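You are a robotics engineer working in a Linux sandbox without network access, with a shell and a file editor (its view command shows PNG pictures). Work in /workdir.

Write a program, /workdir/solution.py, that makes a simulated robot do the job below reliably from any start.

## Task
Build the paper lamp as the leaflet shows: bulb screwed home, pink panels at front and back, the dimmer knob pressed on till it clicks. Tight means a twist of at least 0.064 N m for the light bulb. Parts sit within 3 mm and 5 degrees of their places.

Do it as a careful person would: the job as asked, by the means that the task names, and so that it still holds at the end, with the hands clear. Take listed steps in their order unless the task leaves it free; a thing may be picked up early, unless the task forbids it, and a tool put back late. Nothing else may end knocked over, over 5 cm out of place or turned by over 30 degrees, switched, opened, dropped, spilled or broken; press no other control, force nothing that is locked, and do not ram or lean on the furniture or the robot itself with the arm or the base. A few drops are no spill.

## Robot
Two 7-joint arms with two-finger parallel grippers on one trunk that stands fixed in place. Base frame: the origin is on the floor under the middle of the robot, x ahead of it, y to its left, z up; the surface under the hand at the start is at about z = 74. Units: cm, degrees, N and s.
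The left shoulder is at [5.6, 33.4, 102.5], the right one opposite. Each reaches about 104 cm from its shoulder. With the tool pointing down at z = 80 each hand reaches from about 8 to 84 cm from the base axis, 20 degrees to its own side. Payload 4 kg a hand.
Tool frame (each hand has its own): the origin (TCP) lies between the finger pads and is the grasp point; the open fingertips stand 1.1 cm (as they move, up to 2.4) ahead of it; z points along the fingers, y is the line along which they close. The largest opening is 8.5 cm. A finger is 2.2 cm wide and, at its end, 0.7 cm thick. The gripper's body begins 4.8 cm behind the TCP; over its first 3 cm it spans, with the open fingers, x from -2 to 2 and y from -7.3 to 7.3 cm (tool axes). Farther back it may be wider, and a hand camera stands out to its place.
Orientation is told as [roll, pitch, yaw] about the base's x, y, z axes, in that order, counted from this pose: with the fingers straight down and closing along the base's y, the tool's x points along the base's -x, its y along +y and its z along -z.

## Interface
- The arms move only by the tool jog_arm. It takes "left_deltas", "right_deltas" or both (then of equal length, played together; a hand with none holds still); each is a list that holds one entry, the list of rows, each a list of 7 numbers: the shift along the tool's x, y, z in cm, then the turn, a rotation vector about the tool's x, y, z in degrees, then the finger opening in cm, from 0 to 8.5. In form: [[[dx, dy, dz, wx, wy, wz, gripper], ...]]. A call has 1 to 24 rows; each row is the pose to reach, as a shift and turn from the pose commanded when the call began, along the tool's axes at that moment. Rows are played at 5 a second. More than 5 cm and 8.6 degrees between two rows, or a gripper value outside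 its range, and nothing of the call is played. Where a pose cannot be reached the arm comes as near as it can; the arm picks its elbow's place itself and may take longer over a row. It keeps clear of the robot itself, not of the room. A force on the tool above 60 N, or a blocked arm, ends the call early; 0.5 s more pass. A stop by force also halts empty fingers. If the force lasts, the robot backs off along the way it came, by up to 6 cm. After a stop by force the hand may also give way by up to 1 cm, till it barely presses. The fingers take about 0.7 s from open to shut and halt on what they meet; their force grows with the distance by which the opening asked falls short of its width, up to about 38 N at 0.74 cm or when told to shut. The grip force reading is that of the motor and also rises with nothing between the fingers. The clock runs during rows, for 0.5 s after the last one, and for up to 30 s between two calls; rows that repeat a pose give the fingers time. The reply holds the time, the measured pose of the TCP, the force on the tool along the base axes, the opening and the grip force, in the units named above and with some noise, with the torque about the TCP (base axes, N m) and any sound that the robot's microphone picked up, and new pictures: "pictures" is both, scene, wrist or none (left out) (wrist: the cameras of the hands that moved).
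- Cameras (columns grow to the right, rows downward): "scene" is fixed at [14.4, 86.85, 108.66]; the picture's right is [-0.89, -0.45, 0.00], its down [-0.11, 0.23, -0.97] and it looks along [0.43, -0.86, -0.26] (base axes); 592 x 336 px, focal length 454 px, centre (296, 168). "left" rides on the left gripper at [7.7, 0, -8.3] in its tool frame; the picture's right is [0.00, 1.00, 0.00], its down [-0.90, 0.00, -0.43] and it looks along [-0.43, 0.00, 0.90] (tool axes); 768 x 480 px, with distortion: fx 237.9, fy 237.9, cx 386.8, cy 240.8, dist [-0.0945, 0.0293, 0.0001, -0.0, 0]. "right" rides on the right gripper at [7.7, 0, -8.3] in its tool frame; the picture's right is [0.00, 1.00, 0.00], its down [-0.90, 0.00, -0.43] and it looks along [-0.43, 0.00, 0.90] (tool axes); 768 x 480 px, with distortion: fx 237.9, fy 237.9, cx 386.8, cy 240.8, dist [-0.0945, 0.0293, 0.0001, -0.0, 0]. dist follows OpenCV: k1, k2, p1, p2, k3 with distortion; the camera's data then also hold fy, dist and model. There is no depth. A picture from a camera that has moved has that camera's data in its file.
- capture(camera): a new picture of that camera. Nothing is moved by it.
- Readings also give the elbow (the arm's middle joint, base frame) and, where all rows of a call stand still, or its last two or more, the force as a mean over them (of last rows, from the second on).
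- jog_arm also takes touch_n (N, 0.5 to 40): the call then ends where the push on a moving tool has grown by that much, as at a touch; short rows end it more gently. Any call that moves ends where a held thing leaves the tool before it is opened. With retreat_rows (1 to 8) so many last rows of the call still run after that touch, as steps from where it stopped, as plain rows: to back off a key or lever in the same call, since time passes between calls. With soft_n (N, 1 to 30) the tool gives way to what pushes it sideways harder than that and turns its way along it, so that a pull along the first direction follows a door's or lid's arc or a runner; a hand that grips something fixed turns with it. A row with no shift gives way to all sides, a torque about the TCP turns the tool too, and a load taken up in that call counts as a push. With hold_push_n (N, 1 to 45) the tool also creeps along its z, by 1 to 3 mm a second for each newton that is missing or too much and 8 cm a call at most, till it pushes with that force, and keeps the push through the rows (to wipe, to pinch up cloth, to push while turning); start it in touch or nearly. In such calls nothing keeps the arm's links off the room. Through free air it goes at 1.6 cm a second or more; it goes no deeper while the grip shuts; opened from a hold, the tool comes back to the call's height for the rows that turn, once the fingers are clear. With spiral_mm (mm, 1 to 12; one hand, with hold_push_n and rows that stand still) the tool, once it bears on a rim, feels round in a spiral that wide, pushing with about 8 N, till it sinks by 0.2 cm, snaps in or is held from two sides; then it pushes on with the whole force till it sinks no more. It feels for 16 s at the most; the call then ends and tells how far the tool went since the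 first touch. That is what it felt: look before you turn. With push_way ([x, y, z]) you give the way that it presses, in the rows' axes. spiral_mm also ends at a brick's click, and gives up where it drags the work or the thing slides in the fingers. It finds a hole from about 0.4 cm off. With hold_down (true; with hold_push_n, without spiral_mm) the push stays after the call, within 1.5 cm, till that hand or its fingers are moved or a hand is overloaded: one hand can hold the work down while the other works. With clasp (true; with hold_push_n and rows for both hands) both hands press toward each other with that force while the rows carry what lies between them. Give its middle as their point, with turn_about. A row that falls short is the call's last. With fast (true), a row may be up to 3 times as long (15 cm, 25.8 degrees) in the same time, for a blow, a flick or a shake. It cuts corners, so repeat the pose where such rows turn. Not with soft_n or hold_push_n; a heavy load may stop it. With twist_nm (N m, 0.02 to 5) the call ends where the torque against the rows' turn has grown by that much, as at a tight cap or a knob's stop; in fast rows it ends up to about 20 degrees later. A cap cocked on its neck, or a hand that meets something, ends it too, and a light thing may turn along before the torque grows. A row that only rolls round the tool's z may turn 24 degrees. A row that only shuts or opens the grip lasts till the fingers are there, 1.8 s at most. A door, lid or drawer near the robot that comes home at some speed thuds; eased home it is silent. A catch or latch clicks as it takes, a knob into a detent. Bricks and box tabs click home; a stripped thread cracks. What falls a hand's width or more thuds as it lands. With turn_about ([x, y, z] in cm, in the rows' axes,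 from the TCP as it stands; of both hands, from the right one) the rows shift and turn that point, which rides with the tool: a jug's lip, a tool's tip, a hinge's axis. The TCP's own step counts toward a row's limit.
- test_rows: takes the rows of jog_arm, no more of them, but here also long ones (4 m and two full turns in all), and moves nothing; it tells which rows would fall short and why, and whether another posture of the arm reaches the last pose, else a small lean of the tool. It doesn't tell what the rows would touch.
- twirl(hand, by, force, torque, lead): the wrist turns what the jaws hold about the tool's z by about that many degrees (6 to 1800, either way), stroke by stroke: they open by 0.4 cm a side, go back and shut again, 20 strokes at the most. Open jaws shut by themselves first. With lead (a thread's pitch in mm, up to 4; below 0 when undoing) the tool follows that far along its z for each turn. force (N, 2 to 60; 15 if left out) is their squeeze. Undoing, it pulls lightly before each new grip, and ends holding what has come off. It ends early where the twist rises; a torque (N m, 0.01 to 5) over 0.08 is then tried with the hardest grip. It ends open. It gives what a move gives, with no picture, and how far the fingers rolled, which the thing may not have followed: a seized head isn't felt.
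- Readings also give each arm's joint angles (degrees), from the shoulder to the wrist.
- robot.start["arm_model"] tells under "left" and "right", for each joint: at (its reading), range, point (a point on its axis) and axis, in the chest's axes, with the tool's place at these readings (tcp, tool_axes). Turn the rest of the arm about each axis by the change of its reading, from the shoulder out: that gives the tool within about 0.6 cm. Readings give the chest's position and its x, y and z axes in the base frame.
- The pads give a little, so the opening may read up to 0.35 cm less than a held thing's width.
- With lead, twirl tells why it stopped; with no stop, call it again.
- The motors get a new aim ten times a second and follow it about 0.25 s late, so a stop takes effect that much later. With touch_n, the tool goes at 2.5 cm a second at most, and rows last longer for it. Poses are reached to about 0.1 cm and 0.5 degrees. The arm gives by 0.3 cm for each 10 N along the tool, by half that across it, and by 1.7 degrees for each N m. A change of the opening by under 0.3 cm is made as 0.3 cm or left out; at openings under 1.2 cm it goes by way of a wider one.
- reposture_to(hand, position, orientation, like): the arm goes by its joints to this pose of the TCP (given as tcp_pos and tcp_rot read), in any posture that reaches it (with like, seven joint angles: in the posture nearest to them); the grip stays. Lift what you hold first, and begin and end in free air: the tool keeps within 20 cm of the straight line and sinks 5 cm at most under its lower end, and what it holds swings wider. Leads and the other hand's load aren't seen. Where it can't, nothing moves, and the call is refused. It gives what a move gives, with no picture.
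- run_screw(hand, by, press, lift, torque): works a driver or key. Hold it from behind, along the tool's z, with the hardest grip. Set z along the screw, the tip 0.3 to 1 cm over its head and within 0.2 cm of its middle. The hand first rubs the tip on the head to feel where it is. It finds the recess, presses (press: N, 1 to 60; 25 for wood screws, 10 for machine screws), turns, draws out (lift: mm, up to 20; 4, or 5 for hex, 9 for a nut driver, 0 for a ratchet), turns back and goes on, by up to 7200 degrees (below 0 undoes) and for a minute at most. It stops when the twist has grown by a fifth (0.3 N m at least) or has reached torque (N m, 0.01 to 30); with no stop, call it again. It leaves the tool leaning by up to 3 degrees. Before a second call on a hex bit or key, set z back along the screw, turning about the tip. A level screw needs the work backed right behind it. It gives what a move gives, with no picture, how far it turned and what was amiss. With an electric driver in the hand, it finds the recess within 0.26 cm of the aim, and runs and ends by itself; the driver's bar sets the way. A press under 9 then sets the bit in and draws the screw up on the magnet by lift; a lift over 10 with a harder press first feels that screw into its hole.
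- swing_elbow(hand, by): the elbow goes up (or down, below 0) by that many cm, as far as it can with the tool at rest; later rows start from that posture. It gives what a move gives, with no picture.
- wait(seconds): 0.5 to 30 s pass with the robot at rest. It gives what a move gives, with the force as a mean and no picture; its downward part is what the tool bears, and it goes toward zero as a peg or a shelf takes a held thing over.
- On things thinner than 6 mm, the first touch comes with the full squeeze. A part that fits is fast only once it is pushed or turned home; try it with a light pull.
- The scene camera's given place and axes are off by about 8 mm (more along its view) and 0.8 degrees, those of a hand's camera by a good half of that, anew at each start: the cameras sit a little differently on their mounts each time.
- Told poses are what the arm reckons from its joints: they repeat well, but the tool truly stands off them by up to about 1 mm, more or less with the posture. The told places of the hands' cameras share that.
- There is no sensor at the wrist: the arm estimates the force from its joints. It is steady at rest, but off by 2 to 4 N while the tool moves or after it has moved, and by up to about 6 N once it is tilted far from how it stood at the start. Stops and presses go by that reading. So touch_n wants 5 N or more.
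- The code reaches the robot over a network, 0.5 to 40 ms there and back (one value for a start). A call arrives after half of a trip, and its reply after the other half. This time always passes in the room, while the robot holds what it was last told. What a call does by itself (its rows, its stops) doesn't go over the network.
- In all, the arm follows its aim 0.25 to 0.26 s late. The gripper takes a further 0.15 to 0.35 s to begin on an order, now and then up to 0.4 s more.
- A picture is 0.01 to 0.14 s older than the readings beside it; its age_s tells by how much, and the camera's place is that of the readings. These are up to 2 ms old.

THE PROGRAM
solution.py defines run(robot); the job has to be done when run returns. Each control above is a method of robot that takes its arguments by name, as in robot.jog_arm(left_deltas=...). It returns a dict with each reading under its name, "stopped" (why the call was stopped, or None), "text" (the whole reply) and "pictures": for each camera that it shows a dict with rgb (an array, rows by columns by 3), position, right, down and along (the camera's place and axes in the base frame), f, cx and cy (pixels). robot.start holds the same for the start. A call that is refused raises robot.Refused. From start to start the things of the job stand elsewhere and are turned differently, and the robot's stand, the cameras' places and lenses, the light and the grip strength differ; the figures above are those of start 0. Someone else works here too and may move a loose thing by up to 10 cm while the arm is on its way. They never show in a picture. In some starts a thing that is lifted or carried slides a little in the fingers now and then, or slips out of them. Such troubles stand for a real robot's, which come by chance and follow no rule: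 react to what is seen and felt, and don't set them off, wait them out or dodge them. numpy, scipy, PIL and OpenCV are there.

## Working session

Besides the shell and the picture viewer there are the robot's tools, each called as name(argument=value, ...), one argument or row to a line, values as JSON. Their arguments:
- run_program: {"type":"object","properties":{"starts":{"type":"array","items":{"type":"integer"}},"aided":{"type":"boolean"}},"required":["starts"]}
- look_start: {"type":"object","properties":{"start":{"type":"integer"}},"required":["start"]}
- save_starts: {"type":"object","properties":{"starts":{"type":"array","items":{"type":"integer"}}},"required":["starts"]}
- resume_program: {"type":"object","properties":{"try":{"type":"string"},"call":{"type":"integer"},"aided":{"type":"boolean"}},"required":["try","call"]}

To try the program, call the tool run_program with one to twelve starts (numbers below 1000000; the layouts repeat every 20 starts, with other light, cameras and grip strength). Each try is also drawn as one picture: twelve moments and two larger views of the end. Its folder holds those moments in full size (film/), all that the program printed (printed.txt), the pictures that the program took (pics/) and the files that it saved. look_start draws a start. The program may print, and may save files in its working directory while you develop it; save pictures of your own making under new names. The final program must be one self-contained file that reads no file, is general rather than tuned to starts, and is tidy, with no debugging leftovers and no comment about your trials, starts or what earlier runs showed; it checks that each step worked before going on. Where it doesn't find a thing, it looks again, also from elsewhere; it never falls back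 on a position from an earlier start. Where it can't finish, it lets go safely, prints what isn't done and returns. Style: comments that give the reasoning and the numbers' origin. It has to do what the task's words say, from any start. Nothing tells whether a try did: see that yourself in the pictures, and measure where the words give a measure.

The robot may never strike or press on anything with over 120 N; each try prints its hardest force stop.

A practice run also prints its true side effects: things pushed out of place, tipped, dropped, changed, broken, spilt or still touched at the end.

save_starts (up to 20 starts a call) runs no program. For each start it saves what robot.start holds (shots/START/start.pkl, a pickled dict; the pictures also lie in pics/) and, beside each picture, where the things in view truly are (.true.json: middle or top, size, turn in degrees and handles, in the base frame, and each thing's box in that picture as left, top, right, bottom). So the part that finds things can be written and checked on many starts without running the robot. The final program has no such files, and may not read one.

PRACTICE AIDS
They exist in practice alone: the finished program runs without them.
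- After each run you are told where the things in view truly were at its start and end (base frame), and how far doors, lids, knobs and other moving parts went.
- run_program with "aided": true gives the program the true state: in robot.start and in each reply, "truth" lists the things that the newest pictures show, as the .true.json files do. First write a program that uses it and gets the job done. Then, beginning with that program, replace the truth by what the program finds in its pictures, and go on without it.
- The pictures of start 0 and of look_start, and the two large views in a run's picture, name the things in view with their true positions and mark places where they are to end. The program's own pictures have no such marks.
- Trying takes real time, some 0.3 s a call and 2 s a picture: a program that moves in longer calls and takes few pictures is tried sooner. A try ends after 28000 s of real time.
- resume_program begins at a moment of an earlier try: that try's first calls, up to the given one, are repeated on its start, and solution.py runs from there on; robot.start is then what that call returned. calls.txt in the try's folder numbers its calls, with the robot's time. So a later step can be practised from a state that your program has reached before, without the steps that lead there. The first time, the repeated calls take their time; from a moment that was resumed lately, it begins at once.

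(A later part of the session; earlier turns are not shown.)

```bash
cd /workdir && ls && wc -l src/* && cat src/a_head.py src/b_shapes.py
```

```text
__pycache__
dev
pics
runs
shots
solution.py
src
start0
tmp
   91 src/a_head.py
  254 src/b_shapes.py
  195 src/c_view.py
  189 src/d_find.py
  273 src/e_hand.py
  615 src/f_job.py
 1617 total
"""Builds the paper lamp in the leaflet's order: bulb, dimmer knob, four posts, two white
panels at the sides, two pink panels at front and back, top frame, lid.

The fits leave one or two millimetres, far less than the error of the cameras' mounts. So
both hand cameras are first calibrated on the plinth, and every part is set in by measuring
it and its seat in one and the same picture, where the remaining errors cancel. Parts are
found by colour and footprint, then located by fitting the edges of a model to the picture.

Units are cm, degrees and N. A pose is a 4 x 4 matrix, in the base frame unless said otherwise.
"""
import copy
import functools
import itertools

import cv2
import numpy as np
from numpy.linalg import inv, norm
from scipy.ndimage import gaussian_filter1d, map_coordinates
from scipy.spatial import ConvexHull
from scipy.spatial.distance import cdist
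from scipy.spatial.transform import Rotation

TABLE_Z = 74.0          # from the task; the calibration on the plinth refines it
UP = np.array([0.0, 0.0, 1.0])


class Unfinished(Exception):
    """A step could not be done; the text says which and why."""


class Setback(Exception):
    """Something is not as it was taken to be; a new look and another try may mend it."""


# ---------------------------------------------------------------------------------- poses

def shift(x=0.0, y=0.0, z=0.0):
    pose = np.eye(4)
    pose[:3, 3] = x, y, z
    return pose


def turn(x=0.0, y=0.0, z=0.0):
    """A turn by the rotation vector (x, y, z)."""
    pose = np.eye(4)
    pose[:3, :3] = cv2.Rodrigues(np.radians([x, y, z]).astype(float))[0]
    return pose


def to_pose(six):
    return shift(*six[:3]) @ turn(*six[3:6])


def to_six(pose):
    return np.r_[pose[:3, 3], Rotation.from_matrix(pose[:3, :3]).as_rotvec(degrees=True)]


def tool_pose(position, roll=0.0, pitch=0.0, yaw=0.0):
    """The tool's pose in the robot's own terms: all angles zero is fingers down."""
    return shift(*position) @ turn(z=yaw) @ turn(y=pitch) @ turn(x=roll) @ turn(y=180)


def carry(pose, points):
    return np.asarray(points, float) @ pose[:3, :3].T + pose[:3, 3]


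def heading(pose):
    return np.degrees(np.arctan2(pose[1, 0], pose[0, 0]))


def lean(pose):
    return np.degrees(np.arccos(np.clip(pose[2, 2], -1, 1)))


def angle_between(one, two):
    """The angle of the turn that leads from one pose to the other."""
    return np.degrees(np.arccos(np.clip((np.sum(one[:3, :3] * two[:3, :3]) - 1) / 2, -1, 1)))


def raised(pose, height):
    return shift(z=height) @ pose


def levelled(pose):
    return shift(*pose[:3, 3]) @ turn(z=heading(pose))


def unit(vectors):
    return vectors / (norm(vectors, axis=-1, keepdims=True) + 1e-12)


# --------------------------------------------------------------------------------- shapes

class Solid:
    """A convex body: its planes for casting rays, and samples along its edges."""

    def __init__(self, corners, spacing=0.5):
        hull = ConvexHull(corners)
        self.corners = hull.points[hull.vertices]
        self.low, self.high = hull.min_bound, hull.max_bound
        self.planes = np.unique(hull.equations.round(6), axis=0)
        face, slot = np.divmod(np.arange(3 * len(hull.simplices)), 3)
        other = hull.neighbors[face, slot]
        one, two = hull.equations[face, :3], hull.equations[other, :3]
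        real = (face < other) & ((one * two).sum(1) < 0.9999)
        start = hull.points[hull.simplices[face, (slot + 1) % 3]][real]
        run = hull.points[hull.simplices[face, (slot + 2) % 3]][real] - start
        count = np.maximum(1, np.round(norm(run, axis=1) / spacing)).astype(int)
        edge = np.repeat(np.arange(len(count)), count)
        share = (np.arange(len(edge)) - (np.cumsum(count) - count)[edge] + 0.5) / count[edge]
        self.points = start[edge] + run[edge] * share[:, None]
        self.tangents = unit(run)[edge]
        self.normals = one[real][edge], two[real][edge]

    def blocks(self, eye, points, reach=1.0):
        """Which rays from the eye meet the body within `reach` times the way to the points."""
        rate = (points - eye) @ self.planes[:, :3].T
        with np.errstate(divide="ignore", invalid="ignore"):
            when = -(self.planes[:, :3] @ eye + self.planes[:, 3]) / rate
        enter = np.where(rate < 0, when, 0.0).max(1, initial=0.0)
        return enter < np.where(rate >= 0, when, reach).min(1, initial=reach)

    def gap(self, points):
        """The points' distance from the body's bounding box; below zero inside it."""
        beyond = np.maximum(self.low - points, points - self.high)
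        return norm(np.maximum(beyond, 0), axis=-1) + np.minimum(beyond.max(-1), 0)


def box(xs, ys, zs):
    return Solid(list(itertools.product(xs, ys, zs)))


def square_stack(profile):
    """A body of square section; the profile lists (height, half width)."""
    return Solid([(a * h, b * h, z) for z, h in profile for a in (-1, 1) for b in (-1, 1)])


def lathe(profile, x=0.0, sides=28):
    """A body of revolution; the profile lists (height, radius)."""
    angles = np.arange(sides) * 2 * np.pi / sides
    return Solid([(x + r * np.cos(a), r * np.sin(a), z) for z, r in profile for a in angles], 0.3)


def line_mark(start, end, out, facing, darker=True, material="dark", spacing=0.5, margin=0.2):
    """Samples of an edge that shows within a face. `out` points from the material across the
    edge, where it may be known to get darker. Ends are left out, since blur rounds corners."""
    start, end = np.array(start, float), np.array(end, float)
    length = norm(end - start)
    places = np.linspace(margin, length - margin, max(2, int(length / spacing))) / length
    return [(start + (end - start) * t, unit(end - start), out, facing, darker, material)
            for t in places]


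def rectangle_mark(x, y, z, half_x, half_y, hole, material, darker=True, shortest=0.0):
    """The rim of a hole or dark patch in a level face, or else the outline of that face."""
    marks = []
    for a, b in ((1, 0), (0, 1), (-1, 0), (0, -1)):
        middle = np.array([x + a * half_x, y + b * half_y, z])
        half = np.array([b * half_x, a * half_y, 0.0])
        if norm(half) > shortest:
            out = np.array([a, b, 0.0]) * (-1 if hole else 1)
            marks += line_mark(middle - half, middle + half, out, UP, hole and darker, material,
                               0.3 if norm(half) < 1 else 0.7, 0.3)
    return marks


def circle_mark(z, radius, hole, material, darker=True):
    angles = np.arange(20) * np.pi / 10
    spokes = np.c_[np.cos(angles), np.sin(angles), 0 * angles]
    return [(radius * s + z * UP, np.cross(UP, s), -s if hole else s, UP, darker, material)
            for s in spokes]


class Shape:
    """What a thing looks like: solids and marks on their faces. The first solids are matched
    by their outline too, as many as `outlined` names materials for."""

    def __init__(self, solids, marks=(), outlined=()):
        self.solids, self.outlined = solids, outlined
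        self.marks = [np.array(column) for column in zip(*marks)]
        self.corners = np.vstack([solid.corners for solid in solids])
        self.middle = (self.corners.min(0) + self.corners.max(0)) / 2
        self.radius = norm(self.corners - self.middle, axis=1).max()

    def blocks(self, eye, points, reach=1.0):
        return np.any([solid.blocks(eye, points, reach) for solid in self.solids], axis=0)

    def gap(self, points):
        return np.min([solid.gap(points) for solid in self.solids], axis=0)

    def edges(self, eye):
        """The edge samples seen from `eye`: points, tangents, out, darker, material."""
        groups = []
        for solid, material in zip(self.solids, self.outlined):
            one, two = solid.normals
            sight = unit(eye - solid.points)
            rim = (one * sight).sum(1) * (two * sight).sum(1) < 0
            points, out = solid.points[rim], unit(one + two)[rim]
            free = ~self.blocks(eye, points + 0.04 * out)
            groups.append((points[free], solid.tangents[rim][free], out[free],
                           np.zeros(free.sum(), bool), np.full(free.sum(), material)))
        if self.marks:
            points, tangents, out, facing, darker, material = self.marks
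            free = (facing * unit(eye - points)).sum(1) > 0.2
            free &= ~self.blocks(eye, points + 0.03 * facing)
            groups.append([column[free] for column in (points, tangents, out, darker, material)])
        return [np.concatenate(column) for column in zip(*groups)]


# The kit's sizes were measured in calibrated close-ups of its parts.
CORNERS = ((1, -1), (1, 1), (-1, -1), (-1, 1))      # back before front, right before left
POST_PITCH = 5.2        # the posts stand this far from the socket, along both axes
POST_BODY, TENON = 14.0, 1.6
PLINTH_THICK, SOCKET_TOP, SHAFT_X, SHAFT_TOP = 2.6, 1.8, -9.2, 1.4
PANEL_HALF, PANEL_HIGH = 4.65, 13.9
FRAME_THICK, LID_LIP, KNOB_HIGH = 1.2, 0.6, 1.7
GLOBE, BULB_TIP = 1.75, 4.65    # the globe's radius; from its middle to the end of the cap
HOLDER_THICK, RACK_THICK, RACK_DEPTH = 2.2, 2.6, 2.0
HOLDER_SLOTS = (5.1, -0.1, -5.3, -10.5)
BULB_SLOT = 10.7
RACK_SLOTS = (-7.2, -2.4, 2.4, 7.2)
WRIST = 30.95           # from the TCP back to the wrist's middle, by the robot's arm model


def corner_holes(z, half):
    return [mark for a, b in CORNERS for mark in
            rectangle_mark(a * POST_PITCH, b * POST_PITCH, z, half, half, True, "dark")]


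def groove_marks():
    """The lips of the 0.55 cm groove in each face of a post."""
    marks = []
    for a, b in ((1, 0), (0, 1), (-1, 0), (0, -1)):
        facing, across = np.array([a, b, 0.0]), np.array([-b, a, 0.0])
        for side in (-1, 1):
            foot = facing + side * 0.275 * across
            marks += line_mark(foot, foot + POST_BODY * UP, -side * across, facing, spacing=1.0)
    return marks


def lid_slots():
    """The two rings of dark slots on the lid."""
    return [mark for distance, half in ((2.16, 1.6), (3.17, 2.6))
            for a, b in ((1, 0), (0, 1), (-1, 0), (0, -1))
            for mark in rectangle_mark(a * distance, b * distance, 0.4, 0.15 if a else half,
                                       0.15 if b else half, True, "light", shortest=0.5)]


# Origins: plinth, the socket's axis on the top face, x to the back; post, its lower shoulder;
# panel, the middle of its lower edge; frame and knob, the underside; lid, the underside of its
# plate; bulb, the globe's middle, z away from the cap; holder and rack, the top face;
# leaflet, the middle of its foot.
PLINTH = Shape([box((-11.5, 7.5), (-7.5, 7.5), (-PLINTH_THICK, 0)),
                lathe([(0, 1.4), (SOCKET_TOP, 1.4)], sides=12),
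                lathe([(0, 0.3), (SHAFT_TOP, 0.3)], SHAFT_X, 6)],
               rectangle_mark(-2, 0, 0, 9.5, 7.5, False, "dark") + corner_holes(0, 0.5)
               + circle_mark(SOCKET_TOP, 1.4, False, "white")
               + circle_mark(SOCKET_TOP, 0.85, True, "white"))
POST = Shape([square_stack([(0, 1), (POST_BODY, 1)]),
              square_stack([(-TENON, 0.3), (0.25 - TENON, 0.45),
                            (POST_BODY + TENON - 0.25, 0.45), (POST_BODY + TENON, 0.3)])],
             groove_marks(), ("dark", "dark"))
PANEL = Shape([box((-PANEL_HALF, PANEL_HALF), (-0.2, 0.2), (0, PANEL_HIGH))], (), ("light",))
FRAME = Shape([box(*pair, (0, FRAME_THICK)) for rail in ((4, 6.6), (-6.6, -4))
               for pair in ((rail, (-6.6, 6.6)), ((-6.6, 6.6), rail))],
              rectangle_mark(0, 0, FRAME_THICK, 6.6, 6.6, False, "dark")
              + rectangle_mark(0, 0, FRAME_THICK, 4, 4, True, "dark", darker=False)
              + corner_holes(FRAME_THICK, 0.55))
LID = Shape([square_stack([(0, 4.5), (0.4, 4.5)]), square_stack([(-LID_LIP, 3.9), (0, 3.9)]),
             lathe([(0.4, 0.8), (1.9, 1.15), (2.7, 1.15)], sides=10)],
            rectangle_mark(0, 0, 0.4, 4.5, 4.5, False, "light") + lid_slots())
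BULB = Shape([lathe([(GLOBE * np.sin(a), GLOBE * np.cos(a))
                     for a in np.radians(np.arange(85, -20, -10))] + [(-3.15, 0.8)]),
              lathe([(-3.15, 0.7), (0.2 - BULB_TIP, 0.7), (-BULB_TIP, 0.5)], sides=16)],
             (), ("white",))     # the chrome cap mirrors its background
KNOB = Shape([lathe([(0, 1.28), (1.55, 1.28), (KNOB_HIGH, 1.15)])], (), ("brass",))
HOLDER = Shape([box((-13, 13), (-3.5, 3.5), (-HOLDER_THICK, 0))],
               rectangle_mark(BULB_SLOT, 0, 0, 0.85, 0.85, True, "light"), ("light",))
RACK = Shape([box((-10, 10), (-5.6, 5.6), (-RACK_THICK, 0))], (), ("light",))
LEAFLET = Shape([box((0, 7), (-21, 21), (0, 29.7))],
                line_mark((0, -21, 0), (0, 21, 0), -UP, (-1, 0, 0), False, "white", 1.0)
                + [mark for y in (-21, 21) for mark in
                   line_mark((0, y, 0), (0, y, 5), (0, y / 21, 0), (-1, 0, 0), False, "white")])


class Thing:
    """A shape somewhere. It goes along with its carrier: a holder, a hand or the plinth."""

    def __init__(self, name, shape, local=None, carrier=None):
        self.name, self.shape, self.local, self.carrier = name, shape, local, carrier
        self.stands_true = False    # whether its edges may count as its carrier's own

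    @property
    def pose(self):
        return self.carrier.pose @ self.local if self.carrier else self.local

    @pose.setter
    def pose(self, pose):
        self.local = inv(self.carrier.pose) @ pose if self.carrier else pose

    def pass_to(self, carrier):
        pose = self.pose
        self.carrier = carrier
        self.pose = pose


def fingertip(opening):
    """How far the fingertips stand ahead of the TCP: they swing on links 5.7 cm long, from
    the task's 1.1 cm when open to 2.4 cm."""
    return np.sqrt(5.7 ** 2 - (opening / 2 - 0.55) ** 2) - 3.27


def hand_shape(opening):
    """The gripper, slightly generous, as it hides things from the cameras."""
    tip, inner = fingertip(opening), opening / 2
    solids = [box((-2.1, 2.1), (-3.8, 3.8), (-8.5, -5.2)),
              lathe([(-7.9, 3.9), (-WRIST, 4.7)], sides=10)]
    for side in (-1, 1):
        links = ((1.15, [(inner - 0.02, tip + 0.1), (inner + 0.85, tip + 0.1),
                         (inner + 1.6, tip - 1.9), (inner + 1.6, tip - 4), (inner - 0.02, tip - 4)]),
                 (2.1, [(inner, tip - 4.3), (inner + 0.7, tip - 3.7), (inner + 1.6, tip - 4.3),
                        (2.2, -8.6), (0.4, -8.6)]),
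                 (1.4, [(inner + 0.7, tip - 3.0), (inner + 3.1, tip - 4.4), (inner + 3.3, tip - 5.6),
                        (inner / 3 + 6.0, -9.5), (3, -10), (inner + 0.7, tip - 5)]))
        solids += [Solid([(x, side * y, z) for y, z in section for x in (-half, half)], 9.0)
                   for half, section in links]
    return Shape(solids)


def hand_balls(opening):
    """The hand as balls (x, y, z, radius) for keeping clear: the fingers' pads and links, the
    body and wrist, the camera on the +x side and a cable plug opposite."""
    tip, inner = fingertip(opening), opening / 2
    finger = [(0.7, inner + 0.4, tip - back, 0.4) for back in (0.4, 1.1, 1.8, 2.6, 3.4)]
    finger += [(0.8, inner + out, tip - back, 0.55)
               for out, back in ((0.95, 2.4), (1.05, 3.4), (1.8, 4.4), (2.55, 5.1))]
    finger += [(1.4, inner + 0.8, tip - 4.5, 0.6), (1.4, inner / 2 + 1.1, tip / 2 - 6.1, 0.7),
               (0.6, inner * 0.7 + 3.6, tip / 2 - 6.9, 0.9), (0.6, inner / 3 + 4.8, -8.7, 0.9)]
    body = [(0, -1.7, -6.9, 2.1), (0, 1.7, -6.9, 2.1), (0, 0, -11, 4.2), (-4.3, 0, -9.7, 1.8),
            (7.3, 0, -9.6, 2.3), (4.5, 0, -11.5, 2.2), (5.6, -1.5, -15.5, 3), (5.6, 1.5, -15.5, 3)]
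    body += [(0, 0, -back, 5) for back in np.linspace(15, WRIST, 5)]
    return np.array(body + [(a * x, b * y, z, r) for x, y, z, r in finger
                            for a in (-1, 1) for b in (-1, 1)])
```

```bash
cd /workdir && cat src/c_view.py
```

```text
# --------------------------------------------------------------------------------- seeing

def ramp(value, zero, one):
    return np.clip((value - zero) / (one - zero), 0, 1)


def sample(image, pixels):
    """The image's values at a table of places (rows x columns x 2)."""
    return cv2.remap(image, pixels.astype(np.float32), None, cv2.INTER_LINEAR,
                     borderMode=cv2.BORDER_REPLICATE)


def materials(rgb):
    """How much each pixel looks like each material, from 0 to 1.

    Colours are taken as log ratios to the green table in the same picture, which removes the
    camera's cast and exposure. As (redder, bluer, brighter) the kit's materials lie at: dark
    wood (0.5, -0.1, -0.6), light wood (0.38, -0.16, 0.2), white (0.24, 0.14, 0.5), brass
    (0.5, -1.0, -0.3), pink (0.64, 0.22, -0.1), and the black gripper at (0.24, 0.12, -1.1).
    """
    logs = np.log(cv2.GaussianBlur(rgb, (0, 0), 0.8) + 4)
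    logs[..., 0] -= logs[..., 1]
    logs[..., 2] -= logs[..., 1]
    table = (logs[..., 0] < -0.1) & (logs[..., 2] < 0) & (logs[..., 1] > 4)
    usual = (-0.23, 4.85, -0.19)
    logs -= np.median(logs[table], axis=0) if table.sum() > 2000 else usual
    red, bright, blue = np.moveaxis(logs.astype(np.float32), -1, 0)
    wood = ramp(red, 0.24, 0.33) * ramp(blue, -0.7, -0.5)
    return {"table": ramp(red, 0.18, 0.1) * ramp(blue, -0.45, -0.3),
            "dark": wood * ramp(bright - 2.5 * (red - 0.4) - 2 * np.maximum(blue, 0), -0.15, -0.4),
            "light": wood * ramp(bright - 2.5 * (red - 0.4), -0.55, -0.3) * ramp(blue, 0.02, -0.06),
            "white": ramp(red, 0.08, 0.16) * ramp(red, 0.4, 0.32) * ramp(blue, -0.08, 0.0)
            * ramp(bright, -0.5, -0.1),
            "brass": ramp(red, 0.1, 0.25) * ramp(blue, -0.4, -0.6),
            "pink": ramp(red, 0.45, 0.55) * ramp(blue, 0.0, 0.1) * ramp(bright, -0.9, -0.6)}


class View:
    """One picture of a hand's camera, with the tool's pose and the hands that show in it."""

    def __init__(self, picture, tool, mount, hands):
        self.lens = picture["f"], picture["cx"], picture["cy"], picture["dist"]
        self.tool, self.pose, self.hands = tool, tool @ mount, hands
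        self.rgb = picture["rgb"].astype(np.float32)
        self.looks = materials(self.rgb)

    def pixels(self, points):
        """Projects points that are given in the camera's frame."""
        f, cx, cy, (k1, k2, p1, p2, k3) = self.lens
        depth = np.maximum(points[..., 2], 0.01)
        x, y = points[..., 0] / depth, points[..., 1] / depth
        r = x * x + y * y
        scale = 1 + r * (k1 + r * (k2 + r * k3))
        return np.stack([f * (x * scale + 2 * p1 * x * y + p2 * (r + 2 * x * x)) + cx,
                         f * (y * scale + p1 * (r + 2 * y * y) + 2 * p2 * x * y) + cy], -1)

    def shows(self, points, things=()):
        """Which points lie in the picture and are hidden by neither a hand nor the things."""
        u, v = self.pixels(carry(inv(self.pose), points)).T
        seen = (np.minimum(u, v) > 5) & (u < self.rgb.shape[1] - 6) & (v < self.rgb.shape[0] - 6)
        for thing in (*self.hands, *things):
            back = inv(thing.pose)
            eye, targets = carry(back, self.pose[:3, 3]), carry(back, points[seen])
            to_middle = thing.shape.middle - eye
            near = norm(np.cross(unit(targets - eye), to_middle), axis=1) < thing.shape.radius
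            if near.any():
                seen[np.flatnonzero(seen)[near]] = ~thing.shape.blocks(eye, targets[near])
        return seen

    def share(self, material, points, things):
        """The share of the visible points that show the material, and how many are visible."""
        points = points[self.shows(points, things)]
        if not len(points):
            return 0.0, 0
        pixels = self.pixels(carry(inv(self.pose), points))
        return sample(self.looks[material], pixels[None]).mean(), len(points)

    def expects(self, thing, things):
        """The thing's edge samples that this view should show, as Shape.edges gives them."""
        pose = thing.pose
        edges = thing.shape.edges(carry(inv(pose), self.pose[:3, 3]))
        points, tangents, out = edges[:3]
        seen = self.shows(carry(pose, points + 0.06 * out), [t for t in things if t is not thing])
        sight = unit(carry(inv(pose), self.pose[:3, 3]) - points)
        seen &= norm(np.cross(sight, tangents), axis=1) > 0.15      # not seen end on
        return [column[seen] for column in edges]

    def in_sight(self, thing, things):
        """The share of the thing's edges that this view should show."""
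        whole = thing.shape.edges(carry(inv(thing.pose), self.pose[:3, 3]))[0]
        return len(self.expects(thing, things)[0]) / max(len(whole), 1)

    def match(self, thing, reach, things):
        """Looks for the thing's edges within `reach` pixels of where they should be. Gives the
        model's points, the pixels found, the edges' normals in the picture, which of them are
        clear edges of the right material, and how many samples were looked for."""
        points, tangents, out, darker, material = self.expects(thing, things)
        placed = inv(self.pose) @ thing.pose
        pixels = self.pixels(carry(placed, points))
        if not len(points):
            return points, pixels, pixels, darker, 0
        along = unit(self.pixels(carry(placed, points + 0.01 * tangents)) - pixels)
        across = along[:, ::-1] * (-1, 1)
        outward = self.pixels(carry(placed, points + 0.01 * out)) - pixels
        across *= np.where((across * outward).sum(1) < 0, -1, 1)[:, None]

        steps = np.arange(-reach - 3, reach + 3.1, 0.5)
        lines = pixels[:, None] + steps[None, :, None] * across[:, None]
        colour = sum(sample(self.rgb, lines + k * along[:, None]) for k in (-1, 0, 1)) / 3
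        slope = 2 * gaussian_filter1d(colour, 1.3, axis=1, order=1)
        strength = norm(slope, axis=2)
        like = np.zeros_like(strength)
        for name in set(material):
            like[material == name] = sample(self.looks[name], lines[material == name])
        inner, outer = np.roll(like, 4, 1), np.roll(like, -4, 1)
        # The right edge is a near, strong one that has the part's material on its inner side.
        worth = np.sqrt(strength) * (0.2 + inner) * (1.3 - 0.7 * outer)
        worth *= np.exp(-0.5 * (steps / reach) ** 2) * (np.abs(steps) <= reach)
        worth *= (strength > np.roll(strength, 1, 1)) & (strength >= np.roll(strength, -1, 1))
        worth *= (strength > 2.5) & (~darker[:, None] | (slope.sum(2) < 0))
        rows, best = np.arange(len(points)), np.maximum(worth.argmax(1), 1)
        before, peak, after = (strength[rows, best + k] for k in (-1, 0, 1))
        offset = steps[best] + 0.25 * (before - after) / np.minimum(before - 2 * peak + after, -1e-6)
        good = worth[rows, best] > 0
        # Grain makes faint edges everywhere; they help a fit along but prove nothing.
        telling = (inner[rows, best] > 0.2) & ((peak > 7) | (outer[rows, best] < 0.2))
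        return (points[good], (pixels + offset[:, None] * across)[good], across[good],
                telling[good], len(points))


def align(pairs, place, spread, reaches, things):
    """Fits unknowns so that the edges of things fall on those in the pictures.

    `pairs` lists (view, thing); place(x) puts views and things where the unknowns say; `spread`
    is how far each unknown is expected to lie from zero. Returns the support: the share of the
    expected edges that were found, in the right colour, within a pixel of the fit.
    """
    x, spread = np.zeros(len(spread)), np.maximum(spread, 1e-4)

    def misses(guess, found):
        place(guess)
        return np.concatenate([
            ((view.pixels(carry(inv(view.pose) @ thing.pose, points)) - pixels) * across).sum(1)
            for (view, thing), (points, pixels, across, *_) in zip(pairs, found)])

    for reach in reaches:
        place(x)
        found = [view.match(thing, reach, things) for view, thing in pairs]
        miss = misses(x, found)
        slopes = np.stack([misses(x + step, found) - miss for step in 1e-3 * np.eye(len(x))], 1) / 1e-3
        step = np.zeros(len(x))
        for scale in np.geomspace(reach, max(0.4, reach / 5), 8):
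            # Cauchy weights that narrow step by step, so that foreign edges lose their pull.
            weights = 2 / (1 + ((miss + slopes @ step) / scale) ** 2) / max(1, reach / 3)
            normal = slopes.T @ (slopes * weights[:, None]) + np.diag(spread ** -2.0)
            step = -np.linalg.solve(normal, slopes.T @ (weights * miss) + x / spread ** 2)
        x = x + step
    hits = (np.abs(misses(x, found)) < 1) & np.concatenate([entry[3] for entry in found])
    return hits.sum() / max(sum(entry[4] for entry in found), 15)


def with_riders(thing, things):
    return [thing] + [t for t in things if t.carrier is thing and t.stands_true]


def fit(views, thing, things, spread, pivot=None):
    """Moves a thing to where the views show it, and returns the support. `spread` is along and
    about the axes of `pivot`, which is the thing's own pose unless given. A narrow search is
    preferred to a wide one, which can be caught by shading or by the thing's neighbours."""
    pivot = thing.pose if pivot is None else pivot
    rest = inv(pivot) @ thing.pose
    pairs = list(itertools.product(views, with_riders(thing, things)))

    def place(six):
        thing.pose = pivot @ to_pose(six) @ rest

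    fits = [(align(pairs, place, spread, reaches, things), thing.local, bonus)
            for reaches, bonus in (((4, 2, 2), 0.08), ((12, 6, 3, 2, 2), 0))]
    support, thing.local, _ = max(fits, key=lambda entry: entry[0] + entry[2])
    return support


def anchor(view, thing, things):
    """Moves a view so that it shows a thing where that is taken to be, and returns the support.
    This removes what the two arms disagree by: up to 0.25 cm and half a degree."""
    pivot = thing.pose
    rest = inv(pivot) @ view.pose

    def place(six):
        view.pose = pivot @ to_pose(six) @ rest

    pairs = [(view, t) for t in with_riders(thing, things)]
    return align(pairs, place, (0.3, 0.3, 0.2, 0.3, 0.3, 0.6), (6, 3, 2, 2), things)
```

```bash
cd /workdir && cat src/d_find.py
```

```text
# -------------------------------------------------------------------------------- finding

CELL = 0.4                                  # the maps' grid: the knob is six cells wide
WORK_AREA = ((20, 86), (-58, 58))           # what the arms reach of the table
ON_TABLE = (1.0, 1.0, 0.05, 0.1, 0.1, 6.0)  # how far a thing that rests flat may be off a guess
FOUND = 0.55    # the support of a true fit is 0.8 to 1; that of a false one stays under 0.55

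# How each loose thing rests on the table: its pose there, the height at which it shows its
# footprint, the turns that make a difference, and its colour. The bulb lies on globe and cap.
RESTS = {PLINTH: (shift(z=PLINTH_THICK), PLINTH_THICK, range(0, 360, 6), "dark"),
         LEAFLET: (turn(y=27), 0.0, range(-40, 41, 4), "white"),
         HOLDER: (shift(z=HOLDER_THICK), HOLDER_THICK, range(0, 360, 5), "light"),
         RACK: (shift(z=RACK_THICK), RACK_THICK, range(0, 180, 6), "light"),
         FRAME: (shift(), FRAME_THICK, range(0, 90, 6), "dark"),
         LID: (shift(z=LID_LIP), 1.0, range(0, 90, 8), "light"),
         BULB: (shift(z=GLOBE) @ turn(y=78), GLOBE, range(0, 360, 15), "white"),
         KNOB: (shift(), 1.2, range(1), "brass"),
         POST: (shift(-POST_BODY / 2, 0, 1) @ turn(y=90), 1.4, range(0, 180, 6), "dark")}
COLOURS = {shape: {rest[3]} for shape, rest in RESTS.items()}
COLOURS |= {LID: {"light", "dark"}, PANEL: {"light", "white", "pink"}, LEAFLET: {"dark", "light", "white", "brass"}}


def evidence(views, colour, height, things):
    """A map of the plane at a height: 1 where it shows the colour, -1 where it is bare.

    A cell is bare if any view sees the table through it; a tall thing in front can hide the
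    colour from some views, but one that sees it is enough."""
    xs, ys = (np.arange(*span, CELL) for span in WORK_AREA)
    points = np.stack(np.meshgrid(xs, ys, [height]), -1)[:, :, 0]
    coloured, bare = np.zeros((2, *points.shape[:2]), np.float32)
    for view in views:
        pixels = view.pixels(carry(inv(view.pose), points))
        seen = view.shows(points.reshape(-1, 3), things).reshape(bare.shape)
        bare = np.maximum(bare, seen * sample(view.looks["table"], pixels))
        coloured = np.maximum(coloured, seen * sample(view.looks[colour], pixels))
    return coloured * (1 - bare) - bare


def guesses(shape, views, table, things, count=6):
    """The places on the table at which the shape's footprint, with a bare ring around it,
    matches the views best."""
    rest, height, angles, colour = RESTS[shape]
    seen = evidence(views, colour, table + height, things)
    half = int((norm(carry(rest, shape.corners)[:, :2], axis=1).max() + 2) / CELL)
    steps = np.arange(-half, half + 1) * CELL
    floor = np.stack(np.meshgrid(steps, steps, [-1.0]), -1).reshape(-1, 3)
    inside = shape.blocks(carry(inv(rest), 1e4 * UP), carry(inv(rest), floor))
    inside = inside.reshape(len(steps), -1).astype(np.float32)
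    ring = cv2.dilate(inside, np.ones((7, 7))) - inside
    kernel = inside / inside.sum() - 0.7 * ring / ring.sum()
    kernels = (cv2.warpAffine(kernel, cv2.getRotationMatrix2D((half, half), -angle, 1), kernel.shape)
               for angle in angles)
    scores = np.array([cv2.filter2D(seen, -1, turned, borderType=cv2.BORDER_REPLICATE)
                       for turned in kernels])
    for _ in range(count):
        index, row, column = np.unravel_index(scores.argmax(), scores.shape)
        if scores[index, row, column] < 0.45:       # a clear view scores 1.7
            return
        place = shift(WORK_AREA[0][0] + column * CELL, WORK_AREA[1][0] + row * CELL, table)
        yield place @ turn(z=angles[index]), scores[index, row, column]
        alike = np.abs((np.array(angles) - angles[index] + 180) % 360 - 180) < 40
        scores[alike, max(0, row - 6):row + 7, max(0, column - 6):column + 7] = 0


def best_views(views, thing, things):
    """The two views that show most of the thing's edges, and from near; the better one last."""
    def worth(view):
        return len(view.expects(thing, things)[0]) / norm(view.pose[:3, 3] - thing.pose[:3, 3])
    return sorted(views, key=worth)[-2:]


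def confirm(thing, views, things, spread=ON_TABLE):
    """Tells whether the views show a thing about where it is taken to be, and refines that."""
    before, views = thing.pose, best_views(views, thing, things)
    if min(fit([view], thing, things, spread, shift(*before[:3, 3])) for view in views) < FOUND:
        thing.pose = before
        return False
    return True


def pinkness(panel, views, things):
    """The share of pink in what the views show of a panel's paper."""
    paper = carry(panel.pose, list(itertools.product((-3, -1, 1, 3), (0,), np.arange(3, 12.6))))
    others = [thing for thing in things if thing is not panel]
    pink = count = 0
    for view in views:
        if abs(unit(view.pose[:3, 3] - paper[0]) @ panel.pose[:3, 1]) > 0.2:    # not edge on
            share, seen = view.share("pink", paper, others)
            pink, count = pink + share * seen, count + seen
    return pink / max(count, 5)


def locate(thing, views, table, things, spread=ON_TABLE):
    """Searches the table for a thing and moves it to the best fit. Tells whether that is good
    enough; if not, the thing stays where it was."""
    others = [t for t in things if thing not in (t, t.carrier)]
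    # What stands on the plinth hides some of its footprint and edges.
    clear = 0.6 if thing.shape is PLINTH and len(others) < len(things) - 1 else 1.0
    panels = [t for t in things if t.carrier is thing and thing.shape is RACK]
    rest, before = RESTS[thing.shape][0], (thing.carrier, thing.local)
    thing.carrier, best = None, (0.0, None)
    for place, score in guesses(thing.shape, views, table, others):
        thing.pose = place @ rest
        # One view at a time, since the two arms can disagree by a pixel or two.
        for view in best_views(views, thing, things):
            support = fit([view], thing, things, spread, pivot=thing.pose @ inv(rest))
            merit = (support * min(score / clear / 1.2, 1)
                     * ramp(view.in_sight(thing, things) / clear, 0.2, 0.55))
            if panels:      # the kit's box has the rack's colour, but nothing pink in it
                merit *= ramp(max(pinkness(panel, views, things) for panel in panels), 0, 0.3)
            best = max(best, (merit, thing.pose), key=lambda entry: entry[0])
    # White patches of the leaflet can pass for three quarters of a bulb.
    found = best[0] >= (0.78 if thing.shape is BULB else FOUND)
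    thing.carrier, thing.local = (None, best[1]) if found else before
    return found


def fullness(shape, views, grid, things):
    """How much the views agree that the shape fills each of the points, from -1 to 1. Colour that
    a known thing behind could account for says little; the wrong colour in one view rules it out."""
    colours, votes, voters = COLOURS[shape], np.zeros(len(grid)), np.ones(len(grid))
    alike = [thing for thing in things if COLOURS[thing.shape] & colours]
    alive = np.arange(len(grid))
    for view in views:
        seen = alive[view.shows(grid[alive], things)]
        eye = view.pose[:3, 3]
        column, row = view.pixels(carry(inv(view.pose), grid[seen])).round().astype(int).T
        # Widened by two pixels, which the views can disagree by.
        like = cv2.dilate(np.max([view.looks[colour] for colour in colours], 0), np.ones((4, 4)))
        green = cv2.erode((view.looks["table"] > 0.5).astype(np.uint8), np.ones((9, 9)))
        table = cv2.fillConvexPoly(0 * green, cv2.convexHull(cv2.findNonZero(green)), 1)
        unexplained = view.shows(eye + 3 * (grid[seen] - eye), alike)
        votes[seen] += np.where(like[row, column] < 0.3, -4,
                                table[row, column] * np.where(unexplained, 1, 0.2))
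        voters[seen] += 1
        alive = alive[votes[alive] > -5]
    value = np.clip(votes / voters, -1, 1)
    for thing in things:
        value[alive[thing.shape.gap(carry(inv(thing.pose), grid[alive])) < 0]] = -1
    return value


def hunt(thing, views, spot, table, things):
    """Finds a fallen part near a spot, however it lies or leans. Poses are drawn at random and
    bettered until the part's edges lie in space that looks filled; the best are then fitted.
    Tells whether the part was found; if not, it stays where it was taken to be."""
    shape, rng, cell = thing.shape, np.random.default_rng(0), 0.5
    size, corner = (112, 112, 38), np.r_[spot[:2] - 56 * cell, table]
    grid = corner + cell * np.indices(size).reshape(3, -1).T
    value = fullness(shape, views, grid, [t for t in things if t is not thing])
    edges = np.vstack([solid.points for solid in shape.solids[:len(shape.outlined) or None]])
    edges = 0.95 * (rng.permutation(edges)[:80] - shape.middle)

    def score(places, turns):
        points = places[:, None] + edges @ turns.as_matrix().transpose(0, 2, 1)
        cells = np.moveaxis(points - corner, -1, 0) / cell
        return map_coordinates(value.reshape(size), cells, order=1, mode="grid-constant", cval=-1).mean(1)

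    weights = np.maximum(value, 1e-3) ** 3
    places = rng.choice(grid, 20000, p=weights / weights.sum())
    # Flat parts and the bulb come to lie nearly as they do on the table.
    tumble = 0.1 if shape in (FRAME, LID, BULB) else 2.0
    rest = RESTS[shape][0] if shape is BULB else np.eye(4)
    turns = (Rotation.from_rotvec(rng.uniform(0, 2 * np.pi, (len(places), 1)) * UP)
             * Rotation.from_rotvec(rng.normal(0, tumble, places.shape))
             * Rotation.from_matrix(rest[:3, :3]))
    scores = score(places, turns)
    for count, step in zip(np.geomspace(2000, 60, 70).astype(int), np.geomspace(1.5, 0.1, 70)):
        kept = np.argsort(-scores)[:count]
        places, turns, scores = places[kept], turns[kept], scores[kept]
        new_places = places + rng.normal(0, step, (count, 3))
        new_turns = Rotation.from_rotvec(rng.normal(0, step / shape.radius, (count, 3))) * turns
        new_scores = score(new_places, new_turns)
        better = new_scores > scores
        places[better], scores[better] = new_places[better], new_scores[better]
        turns = Rotation.from_quat(np.where(better[:, None], new_turns.as_quat(), turns.as_quat()))

    before, best = (thing.carrier, thing.local), (0.0, None, 0)
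    thing.carrier = None
    for index in np.argsort(-scores)[::6]:
        pivot = shift(*places[index]) @ turn(*turns[index].as_rotvec(degrees=True))
        thing.pose = pivot @ shift(*-shape.middle)
        support = fit(views, thing, things, (0.7, 0.7, 0.7, 10, 10, 10), pivot)
        best = max(best, (support, thing.pose, scores[index]), key=lambda entry: entry[0])
    found = best[0] > 0.4
    thing.carrier, thing.local = (None, best[1]) if found else before
    return found, best[0], best[2], scores.max()
```

```bash
cd /workdir && cat src/e_hand.py
```

```text
# --------------------------------------------------------------------------------- moving

ROW_CM, ROW_DEGREES = 4.5, 8.3      # just inside what jog_arm allows between two rows
MOST_TILT = 64      # with the hand any flatter, its wrist and forearm come near the table
SHOULDER = np.array([6.1, 33.6, 102.5])     # these sizes are from the robot's arm model
UPPER_ARM, FOREARM = 42.0, 31.5
ARM = UPPER_ARM + FOREARM - 1.2     # the elbow is never quite straight


def to_swing(pose, near):
    """A tool pose as position, swing of the fingers from straight down, and twist about them.
    The twist follows the last joint, so it is counted on through whole turns, from `near`."""
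    up = -pose[:3, 2]
    swing = unit(np.cross(UP, up)) * np.degrees(np.arccos(np.clip(up[2], -1, 1)))
    twist = heading(turn(*-swing) @ pose @ turn(y=180))
    return np.r_[pose[:3, 3], swing[:2], near + (twist - near + 180) % 360 - 180]


def from_swing(six):
    return shift(*six[:3]) @ turn(*six[3:5]) @ turn(z=six[5]) @ turn(y=180)


def between(start, goal, step):
    """Poses from one swing form to another, at most `step` cm and a row's turn apart."""
    count = int(max(norm((goal - start)[:3]) / step, norm((goal - start)[3:]) / ROW_DEGREES)) + 1
    while True:
        poses = [from_swing(six) for six in np.linspace(start, goal, count + 1)]
        if all(angle_between(a, b) <= ROW_DEGREES for a, b in zip(poses, poses[1:])):
            return poses[1:]
        count += 1


class Hand:
    """One arm with its gripper and camera."""

    def __init__(self, bench, name):
        self.bench, self.name = bench, name
        self.side = 1 if name == "left" else -1
        self.shoulder = SHOULDER * (1, self.side, 1)
        self.home = tool_pose((40, 36 * self.side, 104))
        self.asked, self.held, self.view = 8.5, None, None
        told, camera = bench.state["pictures"][name], np.eye(4)
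        camera[:3] = np.transpose([told[key] for key in ("right", "down", "along", "position")])
        self.mount = to_pose(to_six(inv(self.pose) @ camera))

    def reading(self, key):
        return self.bench.state[f"{self.name}_{key}"]

    @property
    def pose(self):
        return tool_pose(self.reading("tcp_pos"), *self.reading("tcp_rot"))

    @property
    def swing(self):
        return self.swing_at(self.pose, self.reading("joint angles")[6])

    @property
    def other(self):
        return next(hand for hand in self.bench.hands if hand is not self)

    @property
    def load(self):
        return self.held and (self.held, self.held.local)

    def body(self, pose=None):
        shape = hand_shape(min(self.reading("opening"), 8.5))
        return Thing("hand", shape, self.pose if pose is None else pose)

    def look(self):
        picture = self.bench.robot.capture(camera=self.name)["pictures"][self.name]
        self.view = View(picture, self.pose, self.mount, [hand.body() for hand in self.bench.hands])
        return self.view

    def imagine(self, pose, bodies):
        """A view from another pose, good for telling what it would show."""
        view = copy.copy(self.view)
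        view.pose, view.hands = pose @ self.mount, bodies
        return view

    def aiming(self, target, azimuth, tilt, distance, twist):
        """The tool's pose that has the camera `distance` from a target, on the side of `azimuth`
        and `tilt` from overhead. The target then shows well clear of the fingers."""
        out = turn(z=azimuth)[:3, 0]
        pose = from_swing(np.r_[0, 0, 0, tilt * np.cross(UP, out)[:2], twist])
        pose[:3, 3] = target - distance * pose[:3, 2] - pose[:3, :3] @ self.mount[:3, 3]
        return pose

    def stretch(self, pose):
        return norm(carry(pose, (0, 0, -WRIST)) - self.shoulder)

    def forearm(self, pose):
        """Elbow and wrist for a tool pose. The arm keeps its elbow up and some 30 degrees out."""
        wrist, length = carry(pose, (0, 0, -WRIST)), self.stretch(pose)
        line = (wrist - self.shoulder) / length
        along = min((UPPER_ARM ** 2 - FOREARM ** 2 + length ** 2) / (2 * length), UPPER_ARM)
        out = turn(*-30 * self.side * line)[:3, :3] @ unit(UP - line * line[2])
        return self.shoulder + along * line + np.sqrt(UPPER_ARM ** 2 - along ** 2) * out, wrist

    def wrist_angles(self, pose):
        """The last two joints' angles at a tool pose; their ranges are 117 and 175 either way."""
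        elbow, wrist = self.forearm(pose)
        x, y, z = unit(wrist - elbow) @ pose[:3, :3]
        return np.degrees([np.arccos(z), np.arctan2(-self.side * y, x)])

    def swing_at(self, pose, roll=None):
        """A pose in swing form. With the last joint at zero the twist is about 150 degrees."""
        roll = self.wrist_angles(pose)[1] if roll is None else roll
        return to_swing(pose, self.side * (150 - roll))

    def strain(self, pose):
        """How awkward a pose is for the arm: 0 is easy, 3 is near its limits. These are the
        joints' ranges, the straight wrist, the trunk, and the other arm's side."""
        bend, roll = np.abs(self.wrist_angles(pose))
        tilt, stretch, (x, y, _) = 180 - lean(pose), self.stretch(pose), carry(pose, (0, 0, -WRIST))
        if tilt > MOST_TILT or roll > 160 or not 22 < bend < 114 or stretch > ARM - 0.7:
            return np.inf
        excess = ((roll - 110) / 30, (bend - 95) / 10, (40 - bend) / 12, (stretch - 64) / 5,
                  (42 - stretch) / 5, (28 - x) / 4, (5 - self.side * y) / 12)
        return tilt / 40 + roll / 300 + np.maximum(excess, 0).sum()

    def balls(self, poses, opening=None, load=None):
        """The hand and forearm at each of the poses, as the middles and radii of balls. A load
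        (thing, its pose in the tool's frame) counts as part of the hand."""
        balls = hand_balls(self.reading("opening") if opening is None else opening)
        if load:
            points = np.vstack([solid.points for solid in load[0].shape.solids])
            points = carry(load[1], points[::len(points) // 120 + 1])
            balls = np.vstack([balls, np.c_[points, np.zeros(len(points))]])
        middles = [np.vstack([carry(pose, balls[:, :3]), np.linspace(*self.forearm(pose), 5)])
                   for pose in poses]
        return np.array(middles), np.r_[balls[:, 3], np.full(5, 5.5)]

    def gaps(self, poses, opening=None, leave_out=(), load=None):
        """How near the hand, at any of the poses, comes to the table and to each thing."""
        middles, radii = self.balls(poses, opening, load)
        things = [t for t in self.bench.things if t not in (*leave_out, load and load[0])]
        return np.array([(middles[..., 2] - radii).min() - self.bench.table] + [
            (thing.shape.gap(carry(inv(thing.pose), middles)) - radii).min() for thing in things])

    def gap_to_other(self, poses, other_pose=None):
        mine, my_radii = self.balls(poses, load=self.load)
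        theirs, radii = self.other.balls([self.other.pose if other_pose is None else other_pose],
                                         load=self.other.load)
        distances = cdist(mine.reshape(-1, 3), theirs[0]) - radii
        return (distances.min(1) - np.tile(my_radii, len(poses))).min()

    def rows(self, poses):
        """The poses as rows of a call, their rotation vectors kept free of jumps."""
        back, rows, last = inv(self.pose), [], np.zeros(3)
        for pose in poses:
            six = to_six(back @ pose)
            last = min((six[3:], six[3:] - 360 * unit(six[3:])), key=lambda way: norm(way - last))
            rows.append([*map(float, six[:3]), *map(float, last), float(self.asked)])
        return {f"{self.name}_deltas": [rows]}

    def reaches(self, path):
        """Asks the robot whether the arm can follow the path from where it is."""
        if max(map(self.stretch, path)) > ARM + 0.5:
            return False
        picks = np.unique(np.linspace(0, len(path) - 1, 24).round().astype(int))
        try:
            answer = self.bench.robot.test_rows(**self.rows([path[i] for i in picks]))
        except self.bench.robot.Refused:
            return False
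        return not any("fall short" in key for key in answer)

    def follow(self, path, **stops):
        """Plays the path and tells whether it ran to its end."""
        for first in range(0, len(path), 20):
            # Each call goes on from the pose commanded last, which the measured one can miss
            # by a millimetre; so its rows are taken relative to the path itself.
            amiss = self.pose @ inv(path[first - 1]) if first else np.eye(4)
            rows = self.rows([amiss @ pose for pose in path[first:first + 20]])
            stopped = self.bench.do("jog_arm", **rows, **stops)["stopped"]
            if self.held and not self.held.kind.is_gripped(self.reading("opening")):
                name = self.held.name
                self.let_loose()
                raise Setback(f"the {name} slipped out of the fingers")
            if stopped:
                return False
        return True

    def line(self, goal, step=ROW_CM, **stops):
        start = self.swing
        return self.follow(between(start, to_swing(goal, start[5]), step), **stops)

    def lower(self, depth, step, touch):
        """Goes straight down in rows of `step` cm, and tells whether it met nothing. The arm
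        stops 0.25 s late, so shorter rows make a softer touch."""
        return depth < 0.05 or self.line(raised(self.pose, -depth), step, touch_n=touch)

    def settle(self, goal, within=0.05, point=(0, 0, 0)):
        """Goes to a pose and corrects what the joints' friction leaves, as seen at `point`."""
        for _ in range(6):
            self.line(goal)
            if norm(carry(self.pose, point) - carry(goal, point)) < within:
                break

    def grip(self, opening):
        self.asked = opening
        self.follow([self.pose])

    def let_loose(self):
        self.held.pass_to(None)
        self.held = None

    def route(self, start, goal, opening=None, load=None, mind_other=False):
        """The shortest clear way between two tool poses that goes up, across and down, maybe
        backing out first, or by a bend. It is kept as low as may be, for the arm's reach."""
        goal = self.swing_at(goal)
        aside = np.r_[unit(np.cross(goal[:3] - start[:3], UP)), 0, 0, 0]
        ways = []
        for back, height in itertools.product((0, 7), min(start[2], goal[2]) + np.arange(0, 36, 2)):
            out = start - np.r_[back * from_swing(start)[:3, 2], 0, 0, 0]
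            rise, drop = out.copy(), goal.copy()
            rise[2], drop[2] = max(out[2], height), max(goal[2], height)
            for share, bend in ((0, 0), *itertools.product((0.15, 0.85), (-14, -7, 7, 14))):
                corners = [start, out, rise, rise + share * (drop - rise) + bend * aside, drop, goal]
                legs = [(a, b) for a, b in zip(corners, corners[1:]) if norm(b - a) > 0.01]
                ways.append((sum(norm((b - a)[:3]) for a, b in legs) + 5 * bool(bend) + back, legs))
        # A way need not be roomier than its own ends are.
        ends = [from_swing(start), from_swing(goal)]
        needed = np.minimum(1.5, self.gaps(ends, opening, load=load) - 0.2)
        apart = self.room_for_other()

        @functools.cache
        def is_clear(a, b):
            poses = between(np.array(a), np.array(b), 1.5)
            return (self.stretch(poses[-1]) <= ARM
                    and (self.gaps(poses, opening, load=load) >= needed).all()
                    and not (mind_other and self.gap_to_other(poses) < apart))

        for _, legs in sorted(ways, key=lambda way: way[0]):
            if all(is_clear(tuple(a), tuple(b)) for a, b in legs[-1:] + legs[:-1]):
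                # A corner is held for a row, so that the lagging arm does not cut it.
                return [pose for a, b in legs for pose in (*between(a, b, ROW_CM), from_swing(b))]
        return None

    def room_for_other(self):
        """The gap to keep to the other arm: 3 cm, unless they are nearer than that already."""
        return min(3, self.gap_to_other([self.pose]) - 0.3)

    def travel(self, goal, push=True):
        """Goes to a pose by a clear way, and tells whether there was one. With `push` the other
        hand makes room; without, the way leads round it."""
        if not push and self.gap_to_other([goal]) < 3:
            return False
        path = self.route(self.swing, goal, load=self.load, mind_other=not push)
        if path is None:
            return False
        if path and not (self.has_room(path, push) and self.follow(path)):
            return False
        if norm(self.pose[:3, 3] - goal[:3, 3]) > 0.25:
            self.line(goal)
        return True

    def has_room(self, path, push=True):
        """Whether the arm can follow the path; with `push`, if need be after the other hand has
        gone home."""
        if self.gap_to_other(path) > self.room_for_other() - 0.1 and self.reaches(path):
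            return True
        return (push and not self.other.held and not self.other.is_home()
                and self.other.travel(self.other.home, push=False) and self.has_room(path, False))

    def is_home(self):
        return norm(self.pose[:3, 3] - self.home[:3, 3]) < 2

    def take_working_posture(self):
        """The arms start in all sorts of postures; this is the one that `forearm` describes."""
        height = max(self.pose[2, 3], 104)      # above the kit even after the 5 cm it may sink
        self.line(raised(self.pose, height - self.pose[2, 3]))
        self.bench.do("reposture_to", hand=self.name, position=[45, 26 * self.side, 104],
                      orientation=[0, 0, 0], like=[-35, 30, -65, 88, 28, 85, 145])
```

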